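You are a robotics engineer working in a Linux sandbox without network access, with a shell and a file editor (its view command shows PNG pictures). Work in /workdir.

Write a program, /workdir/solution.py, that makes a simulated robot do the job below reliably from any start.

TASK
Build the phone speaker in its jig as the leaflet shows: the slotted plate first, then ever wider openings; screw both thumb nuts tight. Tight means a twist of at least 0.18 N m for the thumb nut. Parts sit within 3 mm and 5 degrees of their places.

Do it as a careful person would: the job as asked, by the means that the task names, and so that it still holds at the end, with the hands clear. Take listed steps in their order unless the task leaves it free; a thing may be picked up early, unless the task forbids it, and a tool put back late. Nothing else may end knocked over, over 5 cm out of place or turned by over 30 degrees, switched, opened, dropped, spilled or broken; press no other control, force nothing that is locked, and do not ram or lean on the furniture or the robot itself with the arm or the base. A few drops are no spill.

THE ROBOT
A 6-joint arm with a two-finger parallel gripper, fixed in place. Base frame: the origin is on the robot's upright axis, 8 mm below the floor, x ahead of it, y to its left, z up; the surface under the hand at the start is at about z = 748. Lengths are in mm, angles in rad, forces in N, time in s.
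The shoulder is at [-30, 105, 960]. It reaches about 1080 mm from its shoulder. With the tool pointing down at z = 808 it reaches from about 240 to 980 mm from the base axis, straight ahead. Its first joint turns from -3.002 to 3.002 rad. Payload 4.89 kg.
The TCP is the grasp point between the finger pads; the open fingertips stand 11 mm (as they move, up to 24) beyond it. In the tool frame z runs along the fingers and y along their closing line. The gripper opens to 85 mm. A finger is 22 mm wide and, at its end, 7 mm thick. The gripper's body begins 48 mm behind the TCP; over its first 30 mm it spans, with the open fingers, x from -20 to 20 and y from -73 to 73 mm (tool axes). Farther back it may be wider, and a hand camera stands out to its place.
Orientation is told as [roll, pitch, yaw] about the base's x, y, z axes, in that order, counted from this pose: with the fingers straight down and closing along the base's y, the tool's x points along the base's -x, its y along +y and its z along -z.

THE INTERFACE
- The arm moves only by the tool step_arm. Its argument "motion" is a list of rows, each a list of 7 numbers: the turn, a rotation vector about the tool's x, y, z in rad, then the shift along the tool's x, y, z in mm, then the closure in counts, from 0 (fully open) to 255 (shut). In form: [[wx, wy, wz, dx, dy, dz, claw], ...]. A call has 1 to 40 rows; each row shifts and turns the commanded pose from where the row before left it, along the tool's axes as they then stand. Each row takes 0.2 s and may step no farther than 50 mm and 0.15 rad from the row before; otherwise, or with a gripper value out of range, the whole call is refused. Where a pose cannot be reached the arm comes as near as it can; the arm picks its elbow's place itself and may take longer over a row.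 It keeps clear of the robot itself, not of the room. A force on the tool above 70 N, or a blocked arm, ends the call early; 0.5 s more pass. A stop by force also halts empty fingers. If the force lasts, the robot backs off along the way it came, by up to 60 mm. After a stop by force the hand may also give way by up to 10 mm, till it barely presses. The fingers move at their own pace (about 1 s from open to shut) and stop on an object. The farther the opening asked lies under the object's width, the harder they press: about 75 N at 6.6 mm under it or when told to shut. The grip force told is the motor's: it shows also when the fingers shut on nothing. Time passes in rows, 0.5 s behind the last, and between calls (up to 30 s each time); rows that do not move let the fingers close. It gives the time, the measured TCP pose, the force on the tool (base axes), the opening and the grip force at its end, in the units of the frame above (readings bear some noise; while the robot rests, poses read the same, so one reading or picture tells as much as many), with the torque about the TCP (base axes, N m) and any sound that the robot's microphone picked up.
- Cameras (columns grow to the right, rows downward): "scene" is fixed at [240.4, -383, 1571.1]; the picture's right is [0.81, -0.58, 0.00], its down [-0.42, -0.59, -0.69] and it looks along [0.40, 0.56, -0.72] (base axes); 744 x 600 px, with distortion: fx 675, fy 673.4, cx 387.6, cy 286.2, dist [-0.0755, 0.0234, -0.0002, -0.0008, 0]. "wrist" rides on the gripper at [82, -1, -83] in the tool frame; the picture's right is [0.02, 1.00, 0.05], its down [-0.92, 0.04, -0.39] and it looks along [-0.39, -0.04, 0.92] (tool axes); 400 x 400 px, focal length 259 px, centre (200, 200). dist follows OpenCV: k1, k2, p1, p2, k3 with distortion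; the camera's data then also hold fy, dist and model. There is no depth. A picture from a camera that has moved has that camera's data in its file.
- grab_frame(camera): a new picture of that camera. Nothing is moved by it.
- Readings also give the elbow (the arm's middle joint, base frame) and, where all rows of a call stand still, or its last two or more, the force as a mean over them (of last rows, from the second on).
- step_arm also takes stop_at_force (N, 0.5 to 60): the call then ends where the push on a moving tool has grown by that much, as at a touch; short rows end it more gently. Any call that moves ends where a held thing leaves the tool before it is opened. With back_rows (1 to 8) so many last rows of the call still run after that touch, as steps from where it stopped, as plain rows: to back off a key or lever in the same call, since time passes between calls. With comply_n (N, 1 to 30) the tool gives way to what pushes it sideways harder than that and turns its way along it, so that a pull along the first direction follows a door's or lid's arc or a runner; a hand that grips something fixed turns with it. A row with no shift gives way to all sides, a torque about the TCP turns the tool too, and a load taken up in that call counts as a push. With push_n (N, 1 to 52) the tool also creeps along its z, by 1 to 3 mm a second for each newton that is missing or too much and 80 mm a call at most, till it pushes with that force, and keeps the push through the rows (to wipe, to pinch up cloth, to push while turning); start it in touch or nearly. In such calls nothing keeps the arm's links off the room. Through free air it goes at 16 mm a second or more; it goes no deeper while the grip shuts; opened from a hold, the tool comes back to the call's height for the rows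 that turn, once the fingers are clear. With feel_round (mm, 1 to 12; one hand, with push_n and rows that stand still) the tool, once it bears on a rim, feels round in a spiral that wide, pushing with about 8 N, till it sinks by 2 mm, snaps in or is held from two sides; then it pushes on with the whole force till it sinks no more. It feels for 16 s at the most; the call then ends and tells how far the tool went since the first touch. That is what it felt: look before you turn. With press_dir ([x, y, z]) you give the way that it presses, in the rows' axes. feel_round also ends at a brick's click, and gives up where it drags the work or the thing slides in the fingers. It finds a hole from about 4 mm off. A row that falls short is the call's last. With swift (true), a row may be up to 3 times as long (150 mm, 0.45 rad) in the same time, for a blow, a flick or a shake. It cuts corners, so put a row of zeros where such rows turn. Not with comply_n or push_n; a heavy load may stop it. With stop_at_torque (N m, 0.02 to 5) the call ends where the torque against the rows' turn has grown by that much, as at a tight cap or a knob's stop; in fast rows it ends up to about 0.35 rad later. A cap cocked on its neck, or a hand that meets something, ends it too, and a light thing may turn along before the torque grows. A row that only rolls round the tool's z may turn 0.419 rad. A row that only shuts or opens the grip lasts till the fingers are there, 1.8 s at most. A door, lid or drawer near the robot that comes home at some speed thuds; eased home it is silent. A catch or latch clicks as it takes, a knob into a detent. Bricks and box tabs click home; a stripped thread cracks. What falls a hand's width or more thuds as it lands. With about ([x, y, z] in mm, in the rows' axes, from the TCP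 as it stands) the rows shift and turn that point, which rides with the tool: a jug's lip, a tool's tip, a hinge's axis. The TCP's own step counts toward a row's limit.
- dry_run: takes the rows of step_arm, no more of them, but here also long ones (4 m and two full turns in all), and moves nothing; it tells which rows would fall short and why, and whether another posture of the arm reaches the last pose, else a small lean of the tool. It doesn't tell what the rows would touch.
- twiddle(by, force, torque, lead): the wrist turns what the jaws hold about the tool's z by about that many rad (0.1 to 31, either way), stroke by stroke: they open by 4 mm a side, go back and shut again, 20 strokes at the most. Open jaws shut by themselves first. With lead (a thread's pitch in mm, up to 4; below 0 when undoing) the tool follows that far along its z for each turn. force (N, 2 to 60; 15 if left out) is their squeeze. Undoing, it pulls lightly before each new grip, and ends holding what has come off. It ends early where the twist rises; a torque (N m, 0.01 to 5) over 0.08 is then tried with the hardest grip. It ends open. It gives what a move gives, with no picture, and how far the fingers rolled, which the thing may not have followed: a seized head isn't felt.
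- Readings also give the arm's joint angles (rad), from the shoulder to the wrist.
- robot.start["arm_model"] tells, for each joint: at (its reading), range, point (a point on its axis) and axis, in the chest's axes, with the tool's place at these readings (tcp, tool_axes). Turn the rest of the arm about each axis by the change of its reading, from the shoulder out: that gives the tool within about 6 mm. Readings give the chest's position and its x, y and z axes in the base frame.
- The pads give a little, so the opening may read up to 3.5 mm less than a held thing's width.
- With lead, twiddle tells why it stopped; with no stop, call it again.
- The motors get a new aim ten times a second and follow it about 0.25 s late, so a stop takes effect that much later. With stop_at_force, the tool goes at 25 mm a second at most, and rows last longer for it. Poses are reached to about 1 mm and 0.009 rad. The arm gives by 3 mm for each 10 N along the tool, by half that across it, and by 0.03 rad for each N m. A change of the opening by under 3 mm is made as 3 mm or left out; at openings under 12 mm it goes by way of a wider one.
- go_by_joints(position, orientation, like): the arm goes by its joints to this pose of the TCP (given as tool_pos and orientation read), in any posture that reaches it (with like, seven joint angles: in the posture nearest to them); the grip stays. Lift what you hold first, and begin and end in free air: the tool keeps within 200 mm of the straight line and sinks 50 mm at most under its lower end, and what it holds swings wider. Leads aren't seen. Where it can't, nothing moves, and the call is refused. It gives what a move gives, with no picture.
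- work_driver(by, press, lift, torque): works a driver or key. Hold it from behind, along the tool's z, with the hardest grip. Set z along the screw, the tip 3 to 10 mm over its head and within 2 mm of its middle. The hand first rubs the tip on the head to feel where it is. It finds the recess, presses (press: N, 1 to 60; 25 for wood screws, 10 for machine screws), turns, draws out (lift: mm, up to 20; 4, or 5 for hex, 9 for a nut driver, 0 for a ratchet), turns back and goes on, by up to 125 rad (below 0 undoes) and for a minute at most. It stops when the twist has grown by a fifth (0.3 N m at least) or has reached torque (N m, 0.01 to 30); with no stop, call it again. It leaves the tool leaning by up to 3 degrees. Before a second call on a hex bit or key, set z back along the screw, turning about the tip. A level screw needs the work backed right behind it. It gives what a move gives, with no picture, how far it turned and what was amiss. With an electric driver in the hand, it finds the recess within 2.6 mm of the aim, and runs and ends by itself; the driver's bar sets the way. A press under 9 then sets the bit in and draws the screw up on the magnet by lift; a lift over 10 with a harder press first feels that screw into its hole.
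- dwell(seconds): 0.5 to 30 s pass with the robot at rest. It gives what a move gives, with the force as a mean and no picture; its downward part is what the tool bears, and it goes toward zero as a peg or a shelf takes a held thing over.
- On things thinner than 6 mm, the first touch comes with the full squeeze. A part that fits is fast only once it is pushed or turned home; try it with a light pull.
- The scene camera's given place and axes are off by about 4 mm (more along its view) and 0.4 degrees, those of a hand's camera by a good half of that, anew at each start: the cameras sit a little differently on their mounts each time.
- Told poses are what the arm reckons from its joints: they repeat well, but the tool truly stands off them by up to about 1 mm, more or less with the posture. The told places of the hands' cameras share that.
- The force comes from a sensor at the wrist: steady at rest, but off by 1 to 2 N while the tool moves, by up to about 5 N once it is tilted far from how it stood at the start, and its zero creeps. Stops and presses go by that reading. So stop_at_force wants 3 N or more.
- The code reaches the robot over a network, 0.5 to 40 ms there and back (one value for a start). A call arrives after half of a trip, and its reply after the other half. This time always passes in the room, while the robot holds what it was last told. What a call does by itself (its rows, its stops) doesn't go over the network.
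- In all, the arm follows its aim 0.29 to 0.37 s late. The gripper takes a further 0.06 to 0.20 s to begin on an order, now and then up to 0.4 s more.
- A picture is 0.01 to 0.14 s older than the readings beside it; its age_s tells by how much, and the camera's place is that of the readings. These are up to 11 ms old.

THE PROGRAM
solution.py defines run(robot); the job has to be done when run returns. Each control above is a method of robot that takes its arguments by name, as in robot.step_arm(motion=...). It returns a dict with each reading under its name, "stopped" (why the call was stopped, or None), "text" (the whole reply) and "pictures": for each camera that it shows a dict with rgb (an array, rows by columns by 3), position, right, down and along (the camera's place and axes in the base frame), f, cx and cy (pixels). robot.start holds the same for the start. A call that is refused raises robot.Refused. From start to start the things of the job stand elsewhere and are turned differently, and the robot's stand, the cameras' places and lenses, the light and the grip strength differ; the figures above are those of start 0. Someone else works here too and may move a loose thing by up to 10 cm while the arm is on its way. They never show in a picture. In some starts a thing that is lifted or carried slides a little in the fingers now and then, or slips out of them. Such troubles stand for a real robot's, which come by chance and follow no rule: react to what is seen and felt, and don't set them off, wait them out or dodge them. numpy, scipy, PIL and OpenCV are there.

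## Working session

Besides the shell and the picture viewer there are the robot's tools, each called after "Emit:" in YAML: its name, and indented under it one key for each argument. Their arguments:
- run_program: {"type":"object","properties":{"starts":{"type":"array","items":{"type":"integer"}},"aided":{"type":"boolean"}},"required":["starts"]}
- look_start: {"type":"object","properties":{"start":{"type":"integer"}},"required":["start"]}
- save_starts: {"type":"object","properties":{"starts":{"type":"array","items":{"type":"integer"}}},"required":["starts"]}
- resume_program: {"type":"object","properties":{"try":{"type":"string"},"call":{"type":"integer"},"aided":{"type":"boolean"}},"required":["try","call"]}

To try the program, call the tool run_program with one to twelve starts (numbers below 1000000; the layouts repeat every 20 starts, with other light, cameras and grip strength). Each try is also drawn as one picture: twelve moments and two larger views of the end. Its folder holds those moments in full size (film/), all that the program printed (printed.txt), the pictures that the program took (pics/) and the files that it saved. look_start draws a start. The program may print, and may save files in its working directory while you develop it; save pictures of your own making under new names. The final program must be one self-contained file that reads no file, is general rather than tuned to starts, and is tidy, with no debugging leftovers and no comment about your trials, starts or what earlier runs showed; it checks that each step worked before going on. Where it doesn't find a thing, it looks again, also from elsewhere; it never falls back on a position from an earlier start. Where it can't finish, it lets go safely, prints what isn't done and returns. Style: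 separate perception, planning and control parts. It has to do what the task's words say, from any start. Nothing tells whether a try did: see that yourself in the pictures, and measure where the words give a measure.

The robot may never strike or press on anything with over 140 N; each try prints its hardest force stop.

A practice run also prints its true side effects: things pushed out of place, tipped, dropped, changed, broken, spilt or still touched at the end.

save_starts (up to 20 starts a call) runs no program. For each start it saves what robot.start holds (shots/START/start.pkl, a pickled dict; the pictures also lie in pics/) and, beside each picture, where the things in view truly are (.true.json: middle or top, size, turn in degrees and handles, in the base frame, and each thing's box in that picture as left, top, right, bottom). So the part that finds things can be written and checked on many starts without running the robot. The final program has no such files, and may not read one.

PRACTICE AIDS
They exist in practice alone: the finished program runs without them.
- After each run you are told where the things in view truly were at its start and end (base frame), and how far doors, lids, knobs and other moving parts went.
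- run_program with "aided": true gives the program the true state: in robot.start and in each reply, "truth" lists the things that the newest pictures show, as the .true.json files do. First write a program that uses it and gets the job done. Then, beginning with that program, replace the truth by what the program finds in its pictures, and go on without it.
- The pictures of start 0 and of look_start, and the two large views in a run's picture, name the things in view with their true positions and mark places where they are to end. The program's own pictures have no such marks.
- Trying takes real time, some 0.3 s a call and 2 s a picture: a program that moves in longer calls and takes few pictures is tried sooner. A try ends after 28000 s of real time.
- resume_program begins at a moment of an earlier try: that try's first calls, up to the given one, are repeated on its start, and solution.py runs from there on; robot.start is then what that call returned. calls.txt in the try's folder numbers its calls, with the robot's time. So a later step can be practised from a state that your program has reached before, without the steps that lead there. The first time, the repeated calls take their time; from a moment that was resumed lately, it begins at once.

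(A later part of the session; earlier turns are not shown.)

```bash
cd /workdir && ls && ls dev && wc -l src/*.py && cat src/a_head.py src/b_models.py
```

```text
bak
build.sh
dev
pics
runs
shots
solution.py
src
start0
a.png
a.py
b.png
base.py
brass.py
cal0.pkl
cal1.pkl
cal13.pkl
cal15.pkl
cal18.pkl
cal3.pkl
cal4.pkl
cal5.pkl
dn.py
drop.py
k0.png
k2.png
k7.png
lean.py
lean2.py
lg.sh
lib.py
m0.png
m1.png
m2.png
m3.png
m4.png
mkstate.py
mont.py
nd.py
new.pkl
ns.py
nutz.py
o1.txt
o2.txt
old.pkl
regress.py
show.py
state_gen.py
studs.py
sub.py
sum.py
t1.py
t10.py
t11.py
t12.py
t2.py
t3.py
t4.py
t5.py
t6.py
t7.py
t8.py
t9.py
tq.py
turns.py
wrap.py
x1.py
x2.py
x3.py
x4.py
x5.py
   88 src/a_head.py
  160 src/b_models.py
  478 src/c_percept.py
  332 src/d_plan.py
  123 src/e_arm.py
  413 src/f_task.py
 1594 total
"""Builds the phone speaker in its jig: slotted plate, seven horn plates, two thumb nuts.

Lengths are in mm, angles in rad and forces in N. The file has four parts:
models (the kit and the gripper), perception, planning and control.
"""
from contextlib import suppress
from dataclasses import dataclass, field, replace
from functools import lru_cache, partial
from itertools import combinations, product

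import cv2
import numpy as np
from scipy import fft, ndimage, optimize, special
from scipy.spatial.transform import Rotation

# ======================================================================================
# Models
# ======================================================================================

UP = np.array([0.0, 0.0, 1.0])
FINGERS_DOWN = np.diag([-1.0, 1.0, -1.0])


def rotation(vector):
    return Rotation.from_rotvec(np.asarray(vector, float)).as_matrix()


def rotation_vector(matrix):
    return Rotation.from_matrix(matrix).as_rotvec()


def unit(vectors):
    return vectors / np.maximum(np.linalg.norm(vectors, axis=-1, keepdims=True), 1e-9)


def wrap(angle, period=2 * np.pi):
    return (angle + period / 2) % period - period / 2


def distance(a, b):
    return np.linalg.norm(a.p - b.p)


@dataclass(frozen=True)
class Pose:
    """A frame: its axes as the columns of R and its origin p."""
    R: np.ndarray = field(default_factory=lambda: np.eye(3))
    p: np.ndarray = field(default_factory=lambda: np.zeros(3))

    @staticmethod
    def level(p, yaw):
        return Pose(rotation(yaw * UP), np.array(p, float))

    def __matmul__(self, other):
        return Pose(self.R @ other.R, self.R @ other.p + self.p)

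    def inverse(self):
        return Pose(self.R.T, -self.R.T @ self.p)

    def apply(self, points):
        return np.asarray(points, float) @ self.R.T + self.p

    def local(self, points):
        return (np.asarray(points, float) - self.p) @ self.R

    def shifted(self, x=0.0, y=0.0, z=0.0):
        """Moved along its own axes."""
        return Pose(self.R, self.apply([x, y, z]))

    def raised(self, height):
        return Pose(self.R, self.p + height * UP)

    def at_height(self, z):
        return self.raised(z - self.p[2])

    def turned(self, angle):
        """Turned about its own z."""
        return Pose(self.R @ rotation(angle * UP), self.p)

    @property
    def yaw(self):
        return float(np.arctan2(self.R[1, 0], self.R[0, 0]))

    @property
    def tilt(self):
        return float(np.arccos(min(1.0, abs(self.R[2, 2]))))


# The kit's drawing. Each kit is larger or smaller by one factor, which is measured.
PLATE_LENGTH, PLATE_WIDTH, CORNER_RADIUS = 160.0, 55.9, 6.4
STUD_OFFSET, STUD_HEIGHT, STUD_RADIUS, STUD_END_RADIUS, HOLE_RADIUS = 66.9, 82.3, 3.0, 2.05, 3.25
NUT_RADIUS, NUT_HEIGHT, NUT_BORE_RADIUS, KNOB_HEIGHT, COLLAR_RADIUS, THREAD_PITCH = 12.7, 14.0, 3.3, 10.5, 8.0, 1.0
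NOTCH = [(40.9, 28.0), (40.9, 0.0), (17.7, 0.0), (17.7, -11.9)]
BOARD_END, BOARD_FRONT, BOARD_REAR, BOARD_THICKNESS, RISER_HEIGHT = 365.0, -55.0, 235.0, 20.0, 7.1
USUAL_SCALE = 0.965


def polygon_edge(corners, spacing=2.5):
    """Rows of (x, y, nx, ny) along a line that has the material on its left."""
    rows = []
    for start, end in zip(np.array(corners[:-1], float), np.array(corners[1:], float)):
        length = np.linalg.norm(end - start)
        along = (end - start) / length
        for distance in np.linspace(1.5, length - 1.5, max(2, round(length / spacing))):
            rows.append([*(start + distance * along), along[1], -along[0]])
    return np.array(rows)


def arc_edge(centre, radius, angles):
    normals = np.stack([np.cos(angles), np.sin(angles)], axis=1)
    return np.hstack([np.array(centre) + radius * normals, normals])


def circle_edge(centre, radius, count):
    return arc_edge(centre, radius, np.arange(count) * 2 * np.pi / count)


def rounded_edge(length, width, radius):
    a, b = length / 2, width / 2
    half = np.vstack([
        polygon_edge([(a, radius - b), (a, b - radius)]),
        arc_edge((a - radius, b - radius), radius, np.radians([25, 65])),
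        polygon_edge([(a - radius, b), (radius - a, b)]),
        arc_edge((radius - a, b - radius), radius, np.radians([115, 155]))])
    return np.vstack([half, -half])


def hollow(edge):
    return edge * [1, 1, -1, -1]


class Shape:
    """A part as it is seen from above, with the middle of its top at the origin.

    `face` has points that show its colour, `blocks` covers its material with rectangles (x0, y0, x1, y1),
    `walls` tells how far the walls go down from the outer and the inner edge, and `down` is the direction
    in the part that has to point down when it is put on.
    """
    OUTER, INNER, HOLES = range(3)

    def __init__(self, name, thickness, face, blocks, outer, inner=(), holes=(), walls=None, outer_level=0.0, down=-UP):
        edges = [np.reshape(edge, (-1, 4)) for edge in (outer, inner, holes)]
        rows = np.vstack(edges)
        self.name, self.thickness, self.down = name, thickness, np.array(down)
        self.face = np.pad(np.array(face, float), ((0, 0), (0, 1)))
        self.blocks = [((x0, y0, -thickness), (x1, y1, 0.0)) for x0, y0, x1, y1 in blocks]
        self.section = np.repeat(np.arange(3), [len(edge) for edge in edges])
        self.points = np.column_stack([rows[:, :2], outer_level * (self.section == self.OUTER)])
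        self.normals = np.pad(rows[:, 2:], ((0, 0), (0, 1)))
        self.walls = np.choose(self.section, [*(walls or (thickness, thickness)), 0.0])


def plate_shapes():
    """The speaker's back, a plate whose opening is not known yet, and the plates in the leaflet's order."""
    a, b = PLATE_LENGTH / 2, PLATE_WIDTH / 2
    outer = rounded_edge(PLATE_LENGTH, PLATE_WIDTH, CORNER_RADIUS)
    holes = hollow(np.vstack([circle_edge((x, 0), HOLE_RADIUS, 12) for x in (-STUD_OFFSET, STUD_OFFSET)]))
    face = list(product((-74, -67, -60, 60, 67, 74), (-20, -15, -10, 10, 15, 20)))
    yield Shape("speaker back", 12.0, face, [(-a, -b, a, b)], outer)
    yield Shape("plate", 9.0, face, [(-a, -b, a, b)], outer, holes=holes)

    (wide, _), _, (narrow, step), (_, bottom) = NOTCH
    blocks = [(-a, -b, a, bottom), (-a, -b, -narrow, step), (narrow, -b, a, step), (-a, -b, -wide, b), (wide, -b, a, b)]
    notch = polygon_edge(NOTCH + [(-x, y) for x, y in reversed(NOTCH)])
    cut_away = (abs(outer[:, 0]) < wide + 1) & (outer[:, 1] > 0)
    yield Shape("slotted plate", 12.0, face, blocks, outer[~cut_away], notch, holes)

    for rank in range(7):
        x, y = 15.5 + 6.465 * rank, 7.35 + 2.11 * rank
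        blocks = [(-a, -b, a, -y), (-a, y, a, b), (-a, -b, -x, b), (x, -b, a, b)]
        yield Shape(f"horn plate {rank + 1}", 9.0, face, blocks, outer, hollow(rounded_edge(2 * x, 2 * y, 3.0)), holes)


def nut_shapes():
    """The thumb nut, a knob with a collar: collar down, collar up, collar toward +x, and tilted with either face up."""
    r, half = NUT_RADIUS, KNOB_HEIGHT / 2
    knob, collar = circle_edge((0, 0), r, 40), circle_edge((0, 0), COLLAR_RADIUS, 24)
    bore = hollow(circle_edge((0, 0), NUT_BORE_RADIUS, 20))
    face, blocks = collar[::2, :2], [(-0.7 * r, -0.7 * r, 0.7 * r, 0.7 * r)]
    step = NUT_HEIGHT - KNOB_HEIGHT
    return [Shape("thumb nut", NUT_HEIGHT, face, blocks, knob, holes=bore, walls=(KNOB_HEIGHT, 0)),
            Shape("upturned thumb nut", NUT_HEIGHT, 0.7 * face, blocks, knob, collar, bore,
                  walls=(KNOB_HEIGHT, step), outer_level=-step, down=UP),
            Shape("thumb nut on its side", 2 * r, 0.5 * face, [(-half, -r, half + step, r)],
                  rounded_edge(KNOB_HEIGHT, 2 * r, 1.0), down=(1, 0, 0)),
            Shape("tilted thumb nut", NUT_HEIGHT, face, blocks, knob)]


BACK, BLANK, *PLATES = plate_shapes()
SLOTTED = PLATES[0]
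NUT, UPTURNED, ON_SIDE, TILTED = NUTS = nut_shapes()


@dataclass(frozen=True)
class Part:
    """A shape at a pose (that of its top face); support is the share of its edges that were seen there."""
    shape: Shape
    pose: Pose
    scale: float
    support: float = 0.0

    def place(self, points):
        return self.pose.apply(self.scale * np.asarray(points, float))

    @property
    def thickness(self):
        return self.scale * self.shape.thickness


# The arm, with a little of its reach and of its last joint's range kept in reserve.
SHOULDER = np.array([60.0, 0.0, 960.0])
ARM_OFFSET, ARM_REACH, WRIST_LINK, TOOL_LENGTH, WRIST_LIMIT = 135.0, 795.0, 100.0, 242.0, 2.85

# The gripper, in the tool frame.
FULL_OPENING, FINGER_WIDTH, FINGER_THICKNESS = 85.0, 22.0, 7.0
CAMERA_PLACE = np.array([80.0, 0.0, -83.0])


def fingertip_reach(opening):
    """How far the fingertips stand beyond the TCP: they swing forward on their links as they close."""
    return np.sqrt(57.0 ** 2 - (opening / 2 - 5.0) ** 2) - 32.0


def gripper_blocks(opening):
    """Corner points of convex blocks that enclose the fingers, their links and the gripper's body."""
    inner, tip = opening / 2, fingertip_reach(opening)
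    finger = [(x, y, z) for x in (-12, 12)
              for y, z in ((inner, tip + 1), (inner + 9, tip + 1), (inner, tip - 42), (inner + 20, tip - 42))]
    links = [(x, y, z) for x in (-18, 18) for y, z in ((inner + 2, tip - 38), (inner + 28, tip - 38), (8, -66), (75, -66))]
    body = [(x, y, z) for x in (-20, 20) for y in (-45, 45) for z in (-51, -66)]
    return [np.array(block) * [1, side, 1] for block in (finger, links) for side in (-1, 1)] + [np.array(body)]


@lru_cache
def gripper_points(opening):
    """Points spread over the fingers, their links, the gripper's body, the wrist and its camera."""
    inner, tip = opening / 2, fingertip_reach(opening)
    heights = np.arange(0.0, 100.0, 5.0)
    outer = inner + np.interp(heights, [0, 10, 38, 60], [FINGER_THICKNESS, FINGER_THICKNESS + 1, 17, 31])
    half_widths = np.interp(heights, [38, 60], [FINGER_WIDTH / 2, 20])
    hand = [(x, side * y, tip - height) for height, edge, half_width in zip(heights, outer, half_widths)
            for x in np.linspace(-half_width, half_width, 5)
            for y in np.linspace(inner if height < 70 else 0, edge, 3) for side in (-1, 1)]
    wrist = [(x, y, z) for x, y, _, _ in circle_edge((0, 0), 45.0, 12) for z in (-100, -190, -280)]
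    camera = CAMERA_PLACE + list(product(range(-20, 21, 10), range(-20, 21, 10), (11, -17)))
    return np.array([*hand, *wrist, *camera])
```

```bash
cd /workdir && cat src/c_percept.py
```

```text
# ======================================================================================
# Perception
# ======================================================================================

SURE, LIKELY = 0.72, 0.55
LEVEL = (0.0, 0.0, 0.0, 1e9, 1e9, 0.0)
SLIDING = (0.0, 0.0, 1e9, 1e9, 1e9, 1e9)


class View:
    """A picture with its camera. For the wrist camera, the pixels that show the gripper are masked."""

    def __init__(self, picture, tool=None, opening=FULL_OPENING, correction=Pose()):
        axes = np.stack([picture[name] for name in ("right", "down", "along")], axis=1)
        self.told = Pose(rotation(rotation_vector(axes)), np.array(picture["position"], float))
        self.camera = self.told @ correction
        self.tool = tool
        self.focal = np.array([picture["f"], picture.get("fy") or picture["f"]])
        self.centre = np.array([picture["cx"], picture["cy"]]) - 0.5
        self.distortion = picture.get("dist")
        self.image = cv2.GaussianBlur(np.asarray(picture["rgb"], np.float32), (0, 0), 0.6)
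        self.clear = np.zeros(self.image.shape[:2], np.uint8)
        self.clear[2:-2, 2:-2] = 1
        if tool is not None:
            for block in gripper_blocks(opening):
                corners = self.project(tool.apply(block)).round().astype(np.int32)
                cv2.fillConvexPoly(self.clear, cv2.convexHull(corners), 0)

    def project(self, points):
        local = self.camera.local(points)
        xy = np.clip(local[..., :2] / np.maximum(local[..., 2:], 1e-3), -5, 5)
        if self.distortion is not None:
            k1, k2, p1, p2, k3 = self.distortion
            x, y = xy[..., 0], xy[..., 1]
            r2 = x * x + y * y
            radial = 1 + r2 * (k1 + r2 * (k2 + r2 * k3))
            bent = np.stack([x * radial + 2 * p1 * x * y + p2 * (r2 + 2 * x * x),
                             y * radial + p1 * (r2 + 2 * y * y) + 2 * p2 * x * y], axis=-1)
            xy = np.where(r2[..., None] < 1.0, bent, xy)
        return xy * self.focal + self.centre

    def cast(self, points, height):
        """Where the lines of sight through these points meet a level plane."""
        sight = points - self.camera.p
        return self.camera.p + sight * (height - self.camera.p[2]) / sight[..., 2:]

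    def shows(self, pixels):
        index = np.clip(pixels.round().astype(int), 0, np.array(self.clear.shape[::-1]) - 1)
        return self.clear[index[..., 1], index[..., 0]] > 0

    def colours(self, pixels):
        grid = np.asarray(pixels, np.float32).reshape(-1, pixels.shape[-2], 2)
        values = cv2.remap(self.image, grid, None, cv2.INTER_CUBIC, borderMode=cv2.BORDER_REPLICATE)
        return np.maximum(values, 0).reshape(*pixels.shape[:-1], 3)


def colour_distance(colours, reference):
    """Difference of colours in which hue counts for more than shade."""
    ratio = np.log((colours + 8.0) / (reference + 8.0))
    shade = ratio.mean(axis=-1)
    return np.hypot(shade, 2.0 * np.linalg.norm(ratio - shade[..., None], axis=-1))


def level_grid(centre, radius, cell):
    x, y = np.meshgrid(*[np.arange(-radius, radius, cell)] * 2)
    return np.stack([x, y, np.zeros_like(x)], axis=-1) + centre


def peaks(scores, window, count):
    """The indices of the highest local maxima."""
    index = np.argwhere((scores == ndimage.maximum_filter(scores, window)) & (scores > 0.2))
    return index[np.argsort(-scores[tuple(index.T)])[:count]]


class EdgeMap:
    """The edges of a view, laid onto a level plane, for finding parts whose place is unknown."""

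    def __init__(self, view, centre, radius, cell=1.5):
        self.cell = cell
        self.places = level_grid(centre, radius, cell)
        pixels = view.project(self.places)
        seen = ndimage.binary_erosion(view.shows(pixels), iterations=2)
        smooth = cv2.GaussianBlur(np.log(view.colours(pixels) + 20.0), (0, 0), 0.7)
        gradient = (cv2.Sobel(smooth, cv2.CV_32F, 1, 0) + 1j * cv2.Sobel(smooth, cv2.CV_32F, 0, 1)) / 8
        doubled = (gradient ** 2).sum(axis=-1)
        directions = (doubled / (abs(doubled) + 0.08 ** 2) * seen).astype(np.complex64)
        self.spectrum = fft.fft2(directions, [fft.next_fast_len(n + int(PLATE_LENGTH / 2 / cell)) for n in seen.shape])

    def scores(self, points, normals):
        """For each place, how well the edges agree with an outline that is centred there."""
        cells = np.round(points / self.cell).astype(int)
        template = np.zeros_like(self.spectrum)
        np.add.at(template, (cells[:, 1], cells[:, 0]), (normals[:, 0] + 1j * normals[:, 1]) ** 2)
        scores = fft.ifft2(self.spectrum * fft.fft2(template).conj()).real / len(points)
        return scores[:len(self.places), :len(self.places)]

    def outlines(self, shape, scale, count, yaws=np.radians(np.arange(0, 180, 2.0))):
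        """The level poses at which the shape's edges fit best."""
        turns = [rotation(yaw * UP).T for yaw in yaws]
        scores = np.array([self.scores(scale * shape.points @ turn, shape.normals @ turn) for turn in turns])
        return [Pose.level(self.places[row, column], yaws[scores[:, row, column].argmax()])
                for row, column in peaks(scores.max(axis=0), 15, count)]


@dataclass
class EdgeMatch:
    """For the edge points of a part that a view shows: where the picture has them, and how clearly."""
    index: np.ndarray
    pixels: np.ndarray
    normals: np.ndarray
    offset: np.ndarray
    weight: np.ndarray


def match_edges(view, part, reach):
    """Looks across each edge, up to `reach` mm either way, for the place where the face's colour ends.

    A wall in view may have the face's shade, so its lower edge is accepted in place of its upper one.
    """
    points = part.place(part.shape.points)
    outward = part.shape.normals @ part.pose.R.T
    pixels = view.project(points)
    index = np.nonzero(view.shows(pixels))[0]
    face = view.project(part.place(part.shape.face))
    face = face[view.shows(face)]
    if len(index) < 12 or len(face) < 4:
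        return None
    points, outward, pixels = points[index], outward[index], pixels[index]
    tangents = unit(view.project(points + 0.2 * np.cross(part.pose.R[:, 2], outward)) - pixels)
    normals = tangents[:, ::-1] * [1, -1]
    normals *= np.sign(((view.project(points + 0.2 * outward) - pixels) * normals).sum(axis=1))[:, None]

    sight = view.camera.p - points
    spread = np.clip(reach * view.focal[0] / np.linalg.norm(sight, axis=1), 1.5, 30.0)
    wall = ((view.project(points - part.scale * part.shape.walls[index, None] * part.pose.R[:, 2]) - pixels) * normals).sum(axis=1)
    wall *= (wall > 2.0) & (wall < 40.0)
    steps = np.arange(-2 * np.ceil(spread.max()) - 6, 2 * np.ceil((spread + wall).max()) + 7) / 2
    profile = view.colours(pixels[:, None] + steps[None, :, None] * normals[:, None])
    colour = np.median(view.colours(face), axis=0)
    slope = np.linalg.norm(np.roll(profile, -1, 1) - np.roll(profile, 1, 1), axis=-1) / (np.linalg.norm(colour) + 20)
    likeness = 1 / (1 + (colour_distance(np.roll(profile, 4, 1), colour) / 0.35) ** 2)
    clarity = slope ** 2 / (slope ** 2 + 0.08 ** 2) * likeness
    beyond = np.where(steps > 0.65 * wall[:, None], wall[:, None], 0.0)
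    distance = abs(steps - beyond) / spread[:, None]
    crests = (slope >= np.roll(slope, 1, 1)) & (slope > np.roll(slope, -1, 1)) & (distance <= 1)
    score = clarity * crests * (1 - 0.4 * distance ** 2) * np.where(beyond > 0, 0.5, 1.0)
    rows, best = np.arange(len(index)), np.clip(score.argmax(axis=1), 2, len(steps) - 3)
    before, top, after = (slope[rows, best + k] for k in (-2, 0, 2))
    offset = steps[best] - beyond[rows, best]
    offset += np.clip(0.5 * (after - before) / np.maximum(2 * top - before - after, 1e-6), -0.5, 0.5)
    weight = np.where(score[rows, best] > 0, clarity[rows, best], 0.0)
    return EdgeMatch(index, pixels + offset[:, None] * normals, normals, offset, weight)


def edge_equations(view, part, match, tolerance):
    """Residuals in pixels, robust weights, and the derivatives by the part's pose, its scale and the camera's pose."""
    points = part.place(part.shape.points[match.index])
    local = view.camera.local(points)
    residual = ((view.project(points) - match.pixels) * match.normals).sum(axis=1)
    across = match.normals * view.focal / local[:, 2:]
    by_local = np.column_stack([across, -(across * local[:, :2]).sum(axis=1) / local[:, 2]])
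    by_point = by_local @ view.camera.R.T
    arm = points - part.pose.p
    by_pose = np.hstack([by_point, np.cross(arm, by_point)])
    by_scale = (by_point * arm).sum(axis=1) / part.scale
    by_camera = -np.hstack([by_local, np.cross(local, by_local)])
    outward = part.shape.normals[match.index] @ part.pose.R.T
    wall_in_view = (outward * (view.camera.p - points)).sum(axis=1) > 0
    soft = np.maximum(0.35, tolerance * view.focal[0] / local[:, 2])
    weight = match.weight * np.where(wall_in_view, 0.5, 1.0) / (1 + (residual / soft) ** 2) ** 2
    return residual, weight, by_pose, by_scale, by_camera


def nudged(pose, step):
    return Pose(rotation(step[3:6]) @ pose.R, pose.p + step[:3])


def edge_support(views, part):
    """The share of the part's edges in view that the pictures bear out, with each kind of edge counting alike."""
    found, shown = np.zeros(3), np.zeros(3)
    for view in views:
        match = match_edges(view, part, 0.8)
        if match is not None:
            limit = max(0.9, 0.55 * view.focal[0] / np.linalg.norm(view.camera.p - part.pose.p))
            section = part.shape.section[match.index]
            found += np.bincount(section, (abs(match.offset) < limit) & (match.weight > 0.15), 3)
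            shown += np.bincount(section, minlength=3)
    needed = 0.5 * np.bincount(part.shape.section, minlength=3)
    return float(np.average(found / np.maximum(np.maximum(shown, needed), 1), weights=(needed > 0) * [2, 2, 1]))


def fit_part(views, part, reaches=(6.0, 4.0, 2.0, 1.0, 0.8), stiffness=(0.0, 0.0, 0.0, 20.0, 20.0, 0.0)):
    """Pulls the part onto the edges in the views; `stiffness` holds it to its first pose, axis by axis."""
    start, prior = part.pose, np.diag(np.array(stiffness) + [1e-3, 1e-3, 1e-3, 1.0, 1.0, 1.0])
    for reach in reaches:
        matches = [(view, match_edges(view, part, reach)) for view in views]
        for tolerance in (reach, reach / 2, reach / 3, reach / 4):
            drift = np.concatenate([part.pose.p - start.p, rotation_vector(part.pose.R @ start.R.T)])
            normal, pull = prior.copy(), prior @ drift
            for view, match in matches:
                if match is not None:
                    residual, weight, by_pose, _, _ = edge_equations(view, part, match, tolerance)
                    normal += (by_pose.T * weight) @ by_pose
                    pull += (by_pose.T * weight) @ residual
            part = replace(part, pose=nudged(part.pose, -np.linalg.solve(normal, pull)))
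    return replace(part, support=edge_support(views, part))


def calibrate(views, parts, correction):
    """Fits all parts to all wrist views at once, along with the kit's scale and the camera's seat on its bracket.

    The unknowns are, in this order: the camera's correction, the scale, a widening of all faces by blur,
    each part's pose, and for each view how far the arm truly stood off its told place.
    """
    first_view = 8 + 6 * len(parts)
    sigma = np.concatenate([[2.5] * 3, [0.006] * 3, [1.0, 0.3], ([100.0] * 3 + [1.0] * 3) * len(parts),
                            [0.25] * (3 * len(views))])
    prior = (0.6 / sigma) ** 2
    blur, stand_off = 0.0, np.zeros((len(views), 3))
    for reach in (7.0, 5.0, 3.0, 2.0, 1.0, 0.8):
        matches = [(v, k, match_edges(view, part, reach)) for v, view in enumerate(views)
                   for k, part in enumerate(parts) if unit(view.camera.p - part.pose.p)[2] > 0.6]
        for tolerance in (reach, reach / 2, reach / 4):
            state = np.concatenate([correction.p, rotation_vector(correction.R), [0.0, blur],
                                    np.zeros(6 * len(parts)), stand_off.ravel()])
            normal, pull = np.diag(prior), prior * state
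            for v, k, match in matches:
                if match is None:
                    continue
                widened = replace(match, pixels=match.pixels - blur * match.normals)
                residual, weight, by_pose, by_scale, by_camera = edge_equations(views[v], parts[k], widened, tolerance)
                rows = np.column_stack([by_camera, by_scale, np.ones(len(weight)), by_pose, -by_pose[:, :3]])
                at = np.r_[0:8, 8 + 6 * k:14 + 6 * k, first_view + 3 * v:first_view + 3 * v + 3]
                normal[np.ix_(at, at)] += (rows.T * weight) @ rows
                pull[at] += (rows.T * weight) @ residual
            step = -np.linalg.solve(normal, pull)
            correction = correction @ Pose(rotation(step[3:6]), step[:3])
            blur += step[7]
            stand_off += step[first_view:].reshape(-1, 3)
            parts = [replace(part, pose=nudged(part.pose, step[8 + 6 * k:]), scale=part.scale + step[6])
                     for k, part in enumerate(parts)]
            for view, shift in zip(views, stand_off):
                view.camera = Pose(p=shift.copy()) @ view.told @ correction
    return correction, [replace(part, support=edge_support(views, part)) for part in parts]


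def identify_plate(views, pose, scale, shapes):
    """Of the given shapes, the one that fits best at about this pose."""
    outline = fit_part(views, Part(BLANK, pose, scale), (6.0, 4.0, 2.0, 1.0))
    guesses = [Part(shape, outline.pose, scale) for shape in shapes]
    if SLOTTED in shapes:
        guesses.append(Part(SLOTTED, outline.pose.turned(np.pi), scale))
    guesses.sort(key=lambda guess: -edge_support(views, guess))
    return max((fit_part(views, guess, (2.0, 1.0, 0.8)) for guess in guesses[:2]), key=lambda part: part.support)


def level_poses(view, centre, radius, scale):
    """Poses around a place at which the view may show a plate lying flat."""
    return EdgeMap(view, centre, radius).outlines(BLANK, scale, 13)


def leaning_poses(view, centre, radius, scale):
    """Poses around a place at which the view may show a plate leaning on something."""
    edges = EdgeMap(view, centre, radius, cell=2.5)
    stances = [Pose(rotation([0, pitch, 0]) @ rotation([roll, 0, 0]), height * UP) for pitch, roll, height in product(
        (0.0, 0.3, -0.3, 0.55, -0.55, 0.75, -0.75), (0.0, 0.5, -0.5, 0.8, -0.8), (-5, 20, 45, 70, 90))
        if height + BOARD_THICKNESS > 40 * abs(pitch)]
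    turns = [Pose.level(centre, yaw) for yaw in np.radians(np.arange(0, 180, 3.0))]
    rim, outward = scale * BLANK.points[BLANK.section == Shape.OUTER], BLANK.normals[BLANK.section == Shape.OUTER]

    def silhouette(pose):
        wall_in_view = (outward * (pose.local(view.camera.p) - rim)).sum(axis=1, keepdims=True) > 0
        edge = rim - wall_in_view * scale * BLANK.thickness * UP
        points, ahead = (view.cast(pose.apply(edge + step * np.cross(UP, outward)), centre[2]) for step in (0, 1))
        return points - view.cast(pose.p, centre[2]), unit(np.cross(ahead - points, UP))

    scores, choices = [], []
    for turn in turns:
        by_stance = np.array([edges.scores(*silhouette(turn @ stance)) for stance in stances])
        scores.append(by_stance.max(axis=0))
        choices.append(by_stance.argmax(axis=0))
    for k, row, column in peaks(np.array(scores), 5, 60):
        pose = turns[k] @ stances[choices[k][row, column]]
        shift = edges.places[row, column] - view.cast(pose.p, centre[2])
        sight = view.camera.local(view.cast(pose.apply(rim), centre[2]) + shift)
        _, vectors, places, _ = cv2.solvePnPGeneric(rim, sight[:, :2] / sight[:, 2:], np.eye(3), None, flags=cv2.SOLVEPNP_IPPE)
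        for vector, place in zip(vectors, places):
            if np.isfinite(vector).all():
                yield view.camera @ Pose(rotation(vector.ravel()), place.ravel())


def find_plates(view, poses, scale, shapes=tuple(PLATES), needed=SURE):
    """The plates that a view shows at about these poses, each in the pose that fits best."""
    found = sorted((identify_plate([view], pose, scale, shapes) for pose in poses), key=lambda plate: plate.support)
    return list({plate.shape: plate for plate in found if plate.support > needed}.values())


def refit_part(views, part):
    """Fits a part anew; as long as that turns out poorly, also from starts that are tilted and slid."""
    best = fit_part(views, part)
    for slide, roll, pitch in product((0, -9, 9), (0.0, 0.3, -0.3), (0.0, 0.12, -0.12, 0.3, -0.3)):
        if best.support < SURE:
            start = part.pose @ Pose(rotation([roll, pitch, 0]), np.array([slide, 0.0, 0.0]))
            best = max(best, fit_part(views, replace(part, pose=start)), key=lambda fit: fit.support)
    return best


def yellowness(colours):
    red, green, blue = np.moveaxis(colours + 8.0, -1, 0)
    return np.log(np.minimum(red, green) / blue)


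def brass_spots(view, centre, radius):
    """Places around `centre` where a patch of a nut's size is yellower than its surroundings, the clearest first."""
    places = level_grid(centre, radius + 30.0, 2.0)
    pixels = view.project(places)
    yellow = yellowness(view.colours(pixels))
    ring = np.hypot(*np.mgrid[-15:16, -15:16]).round() == 15
    lead = ndimage.median_filter(yellow, 7) - ndimage.percentile_filter(yellow, 85, footprint=ring)
    lead = cv2.GaussianBlur(lead * ndimage.binary_erosion(view.shows(pixels), iterations=5), (0, 0), 1.5)
    return [places[row + 15, column + 15] for row, column in peaks(lead[15:-15, 15:-15], 15, 6)]


class BrassPatch:
    """The lines of sight around a brass spot, each with how surely it meets brass."""

    def __init__(self, view, spot):
        self.camera, self.sight = view.camera.p, unit(spot - view.camera.p)
        axes = np.linalg.svd(self.sight[None])[2][1:]
        self.across = circle_edge((0, 0), 1.0, 32)[:, :2] @ axes
        offsets = level_grid(np.zeros(3), 32.0, 1.3)[..., :2].reshape(-1, 2)
        radii = np.linalg.norm(offsets, axis=1)
        pixels = view.project(spot + offsets @ axes)
        yellow = yellowness(view.colours(pixels))
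        brass, ground = np.median(yellow[radii < 7]), np.percentile(yellow[radii > 27], 85)
        used = view.shows(pixels) & (radii < 32)
        self.rays = unit(spot + offsets[used] @ axes - self.camera)
        self.brass = special.expit(16 * ((yellow[used] - ground) / max(brass - ground, 0.1) - 0.25))

    def cover(self, middle, axis, scale):
        """How surely each line of sight meets a nut whose knob has this middle and whose collar points along the axis."""
        offsets = (self.camera + (middle - self.camera) @ self.sight * self.rays - middle) @ self.across.T / scale
        along = self.across @ axis
        radial = np.sqrt(np.maximum(1 - along ** 2, 0))
        knob = NUT_RADIUS * radial + KNOB_HEIGHT / 2 * abs(along)
        collar = COLLAR_RADIUS * radial + (NUT_HEIGHT - KNOB_HEIGHT / 2) * np.maximum(along, 0)
        return special.expit(2 * np.maximum((knob - offsets).min(axis=1), (collar - offsets).min(axis=1)))


def fit_tumbled_nut(patches, place, scale):
    """The nut, lying any way, whose silhouettes match the patches best; support is their overlap."""
    def misfit(state):
        return np.concatenate([*(patch.cover(place + state[:3], unit(state[3:]), scale) - patch.brass for patch in patches),
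                               0.02 * state[:3], [np.linalg.norm(state[3:]) - 15.0]])

    sideways = [np.eye(3) - np.outer(patch.sight, patch.sight) for patch in patches]
    shift = np.linalg.solve(sum(sideways) + 1e-3 * np.eye(3), sum(m @ (patch.camera - place) for m, patch in zip(sideways, patches)))
    axes = [unit(np.array([x, y, z])) for x, y, _, _ in circle_edge((0, 0), 1.0, 6) for z in (0.0, -1.5)]
    best = min((optimize.least_squares(misfit, [*shift, *15.0 * axis], max_nfev=25, ftol=1e-3) for axis in axes), key=lambda fit: fit.cost)
    middle, axis = place + best.x[:3], unit(best.x[3:])
    overlap = 1 - 2 * best.cost / sum(patch.brass.sum() for patch in patches)
    level = unit(np.cross(UP + [1e-6, 0, 0], axis))
    if abs(axis[2]) < 0.65:
        return Part(ON_SIDE, Pose(np.column_stack([axis, level, np.cross(axis, level)]), middle).shifted(z=scale * NUT_RADIUS), scale, overlap)
    top = axis * np.sign(axis[2])
    return Part(TILTED, Pose(np.column_stack([np.cross(level, top), level, top]), middle).shifted(z=scale * KNOB_HEIGHT / 2), scale, overlap)


def fit_flat_nut(views, place, scale, floors):
    """The nut, lying on either face, that fits best at about this place. Its size tells its distance poorly, so each floor is tried."""
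    found = []
    for floor, shape in product(floors, (NUT, UPTURNED)):
        start = Pose(p=views[0].cast(place, floor + scale * KNOB_HEIGHT)).at_height(floor + scale * NUT_HEIGHT)
        found.append(fit_part(views, Part(shape, start, scale), (4.0, 2.0, 1.0, 0.8), SLIDING))
    return max(found, key=lambda nut: nut.support)


def find_nuts(views, centre, radius, scale, floors):
    """The thumb nuts that the views show around a place: by their edges if they lie flat, else by their colour."""
    view = views[0]
    spots = brass_spots(view, centre, radius)
    for ring in EdgeMap(view, centre, radius + NUT_RADIUS).outlines(NUT, scale, 8, yaws=[0.0]):
        others = [spot for spot in spots if np.linalg.norm(spot - ring.p) > 15]
        if len(others) < len(spots) or is_brass(face_colour(view, Part(NUT, ring, scale))):
            nut = fit_flat_nut(views, ring.p, scale, floors)
            if nut.support > SURE:
                spots = others
                yield nut
    for spot in spots:
        seen = [[spot], *(brass_spots(other, spot, 40.0) for other in views[1:])]
        if all(seen):
            nut = fit_tumbled_nut([BrassPatch(view, places[0]) for view, places in zip(views, seen)], spot, scale)
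            if nut.support > 0.85:
                flat = fit_flat_nut(views, nut.pose.p, scale, floors)
                yield flat if flat.support > SURE else nut


def face_colour(view, part):
    return np.median(view.colours(view.project(part.place(part.shape.face))), axis=0)


def is_brass(colours):
    red, green, blue = np.moveaxis(colours + 4.0, -1, 0)
    return (green > 0.55 * red) & (green < 1.1 * red) & (blue < 0.55 * green)


def stud_evidence(view, back):
    """The share of both studs' length along which the picture shows something unlike what lies on either side."""
    shares = []
    for side in (-1, 1):
        axis = back.place([side * STUD_OFFSET, 0, 0]) + back.scale * np.linspace(10, STUD_HEIGHT - 2, 20)[:, None] * UP
        across = unit(np.cross(UP, view.camera.p - axis[0]))
        lines = axis + np.arange(-3, 3.1, 0.5)[:, None, None] * across
        left, middle, right = (view.colours(view.project(lines + 6.0 * k * across)) for k in (-1, 0, 1))
        unlike = np.minimum(colour_distance(middle, left), colour_distance(middle, right))
        shares.append(((unlike > 0.25) & view.shows(view.project(lines))).mean(axis=1).max())
    return min(shares)


def centred_on_colour(view, part):
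    """The part, slid to where its outline best parts the face's colour from other colours; support tells how well."""
    shifts = np.array(list(product(np.arange(-20.0, 20.1, 1.0), np.arange(-10.0, 10.1, 1.0), [0.0])))
    colour = face_colour(view, part)
    inside, outside = (np.minimum(2.0 * colour_distance(view.colours(view.project(
        part.place(shifts[:, None] + part.shape.points + gap * part.shape.normals))), colour), 1.0) for gap in (-3, 3))
    score = (outside - inside).mean(axis=1)
    return replace(part, pose=Pose(part.pose.R, part.place(shifts[score.argmax()])), support=float(score.max()))


def find_back(view, centre, radius, scale):
    """The speaker's back: a plate's outline with two studs standing on it. None if the view doesn't show it."""
    guesses = [centred_on_colour(view, Part(BACK, pose, scale))
               for pose in EdgeMap(view, centre, radius).outlines(BACK, scale, 50)]
    found = [fit_part([view], guess, (2.5, 1.5, 1.0), LEVEL) for guess in guesses if guess.support > 0.25]
    found = [replace(back, support=back.support * stud_evidence(view, back)) for back in found]
    return max((back for back in found if back.support > 0.4), key=lambda back: back.support, default=None)


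def contrast(view, points, steps):
    """The squared difference of the log colours at a step before and behind each point."""
    before, behind = (np.log(view.colours(view.project(points + way * steps)) + 8.0) for way in (-1, 1))
    return ((before - behind) ** 2).sum(axis=-1)


def find_stud(view, tip, scale):
    """The middle of a stud's chamfered end near `tip`, seen from above. None if there is none."""
    centres = level_grid(tip, 5.0, 0.1).reshape(-1, 1, 3)
    ring = np.pad(circle_edge((0, 0), 1.0, 32)[:, :2], ((0, 0), (0, 1)))
    score = 0.0
    for radius in (STUD_END_RADIUS, STUD_RADIUS):
        across, along = (contrast(view, centres + scale * radius * ring, 0.3 * way) for way in (ring, np.cross(UP, ring)))
        score += ((across - along) / (across + along + 0.05 ** 2)).mean(axis=1) / 2
    return centres[score.argmax(), 0] if score.max() > 0.4 else None


def clutter(view, lines):
    """The share of these short lines on which the picture shows something lighter or darker than the ground."""
    shade = np.log(view.colours(view.project(lines)).mean(axis=-1) + 8.0)
    return float((abs(shade - np.median(shade, axis=1, keepdims=True)).max(axis=1) > 0.3).mean())


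def size_factor(sightings):
    """How much larger the plates are than was assumed, from (view, plate) pairs that show them from several places."""
    factors = []
    for (view_a, a), (view_b, b) in combinations(sightings, 2):
        baseline = view_b.camera.p - view_a.camera.p
        if a.shape is b.shape and np.linalg.norm(baseline) > 150:
            apparent = baseline + a.pose.p - b.pose.p
            factors.append(baseline @ apparent / (apparent @ apparent))
    return float(np.median(factors)) if factors else 1.0


def resized(view, part, factor):
    """The part that looks the same in this view but is larger, and so farther away, by a factor."""
    position = view.camera.p + factor * (part.pose.p - view.camera.p)
    return replace(part, pose=Pose(part.pose.R, position), scale=factor * part.scale)
```

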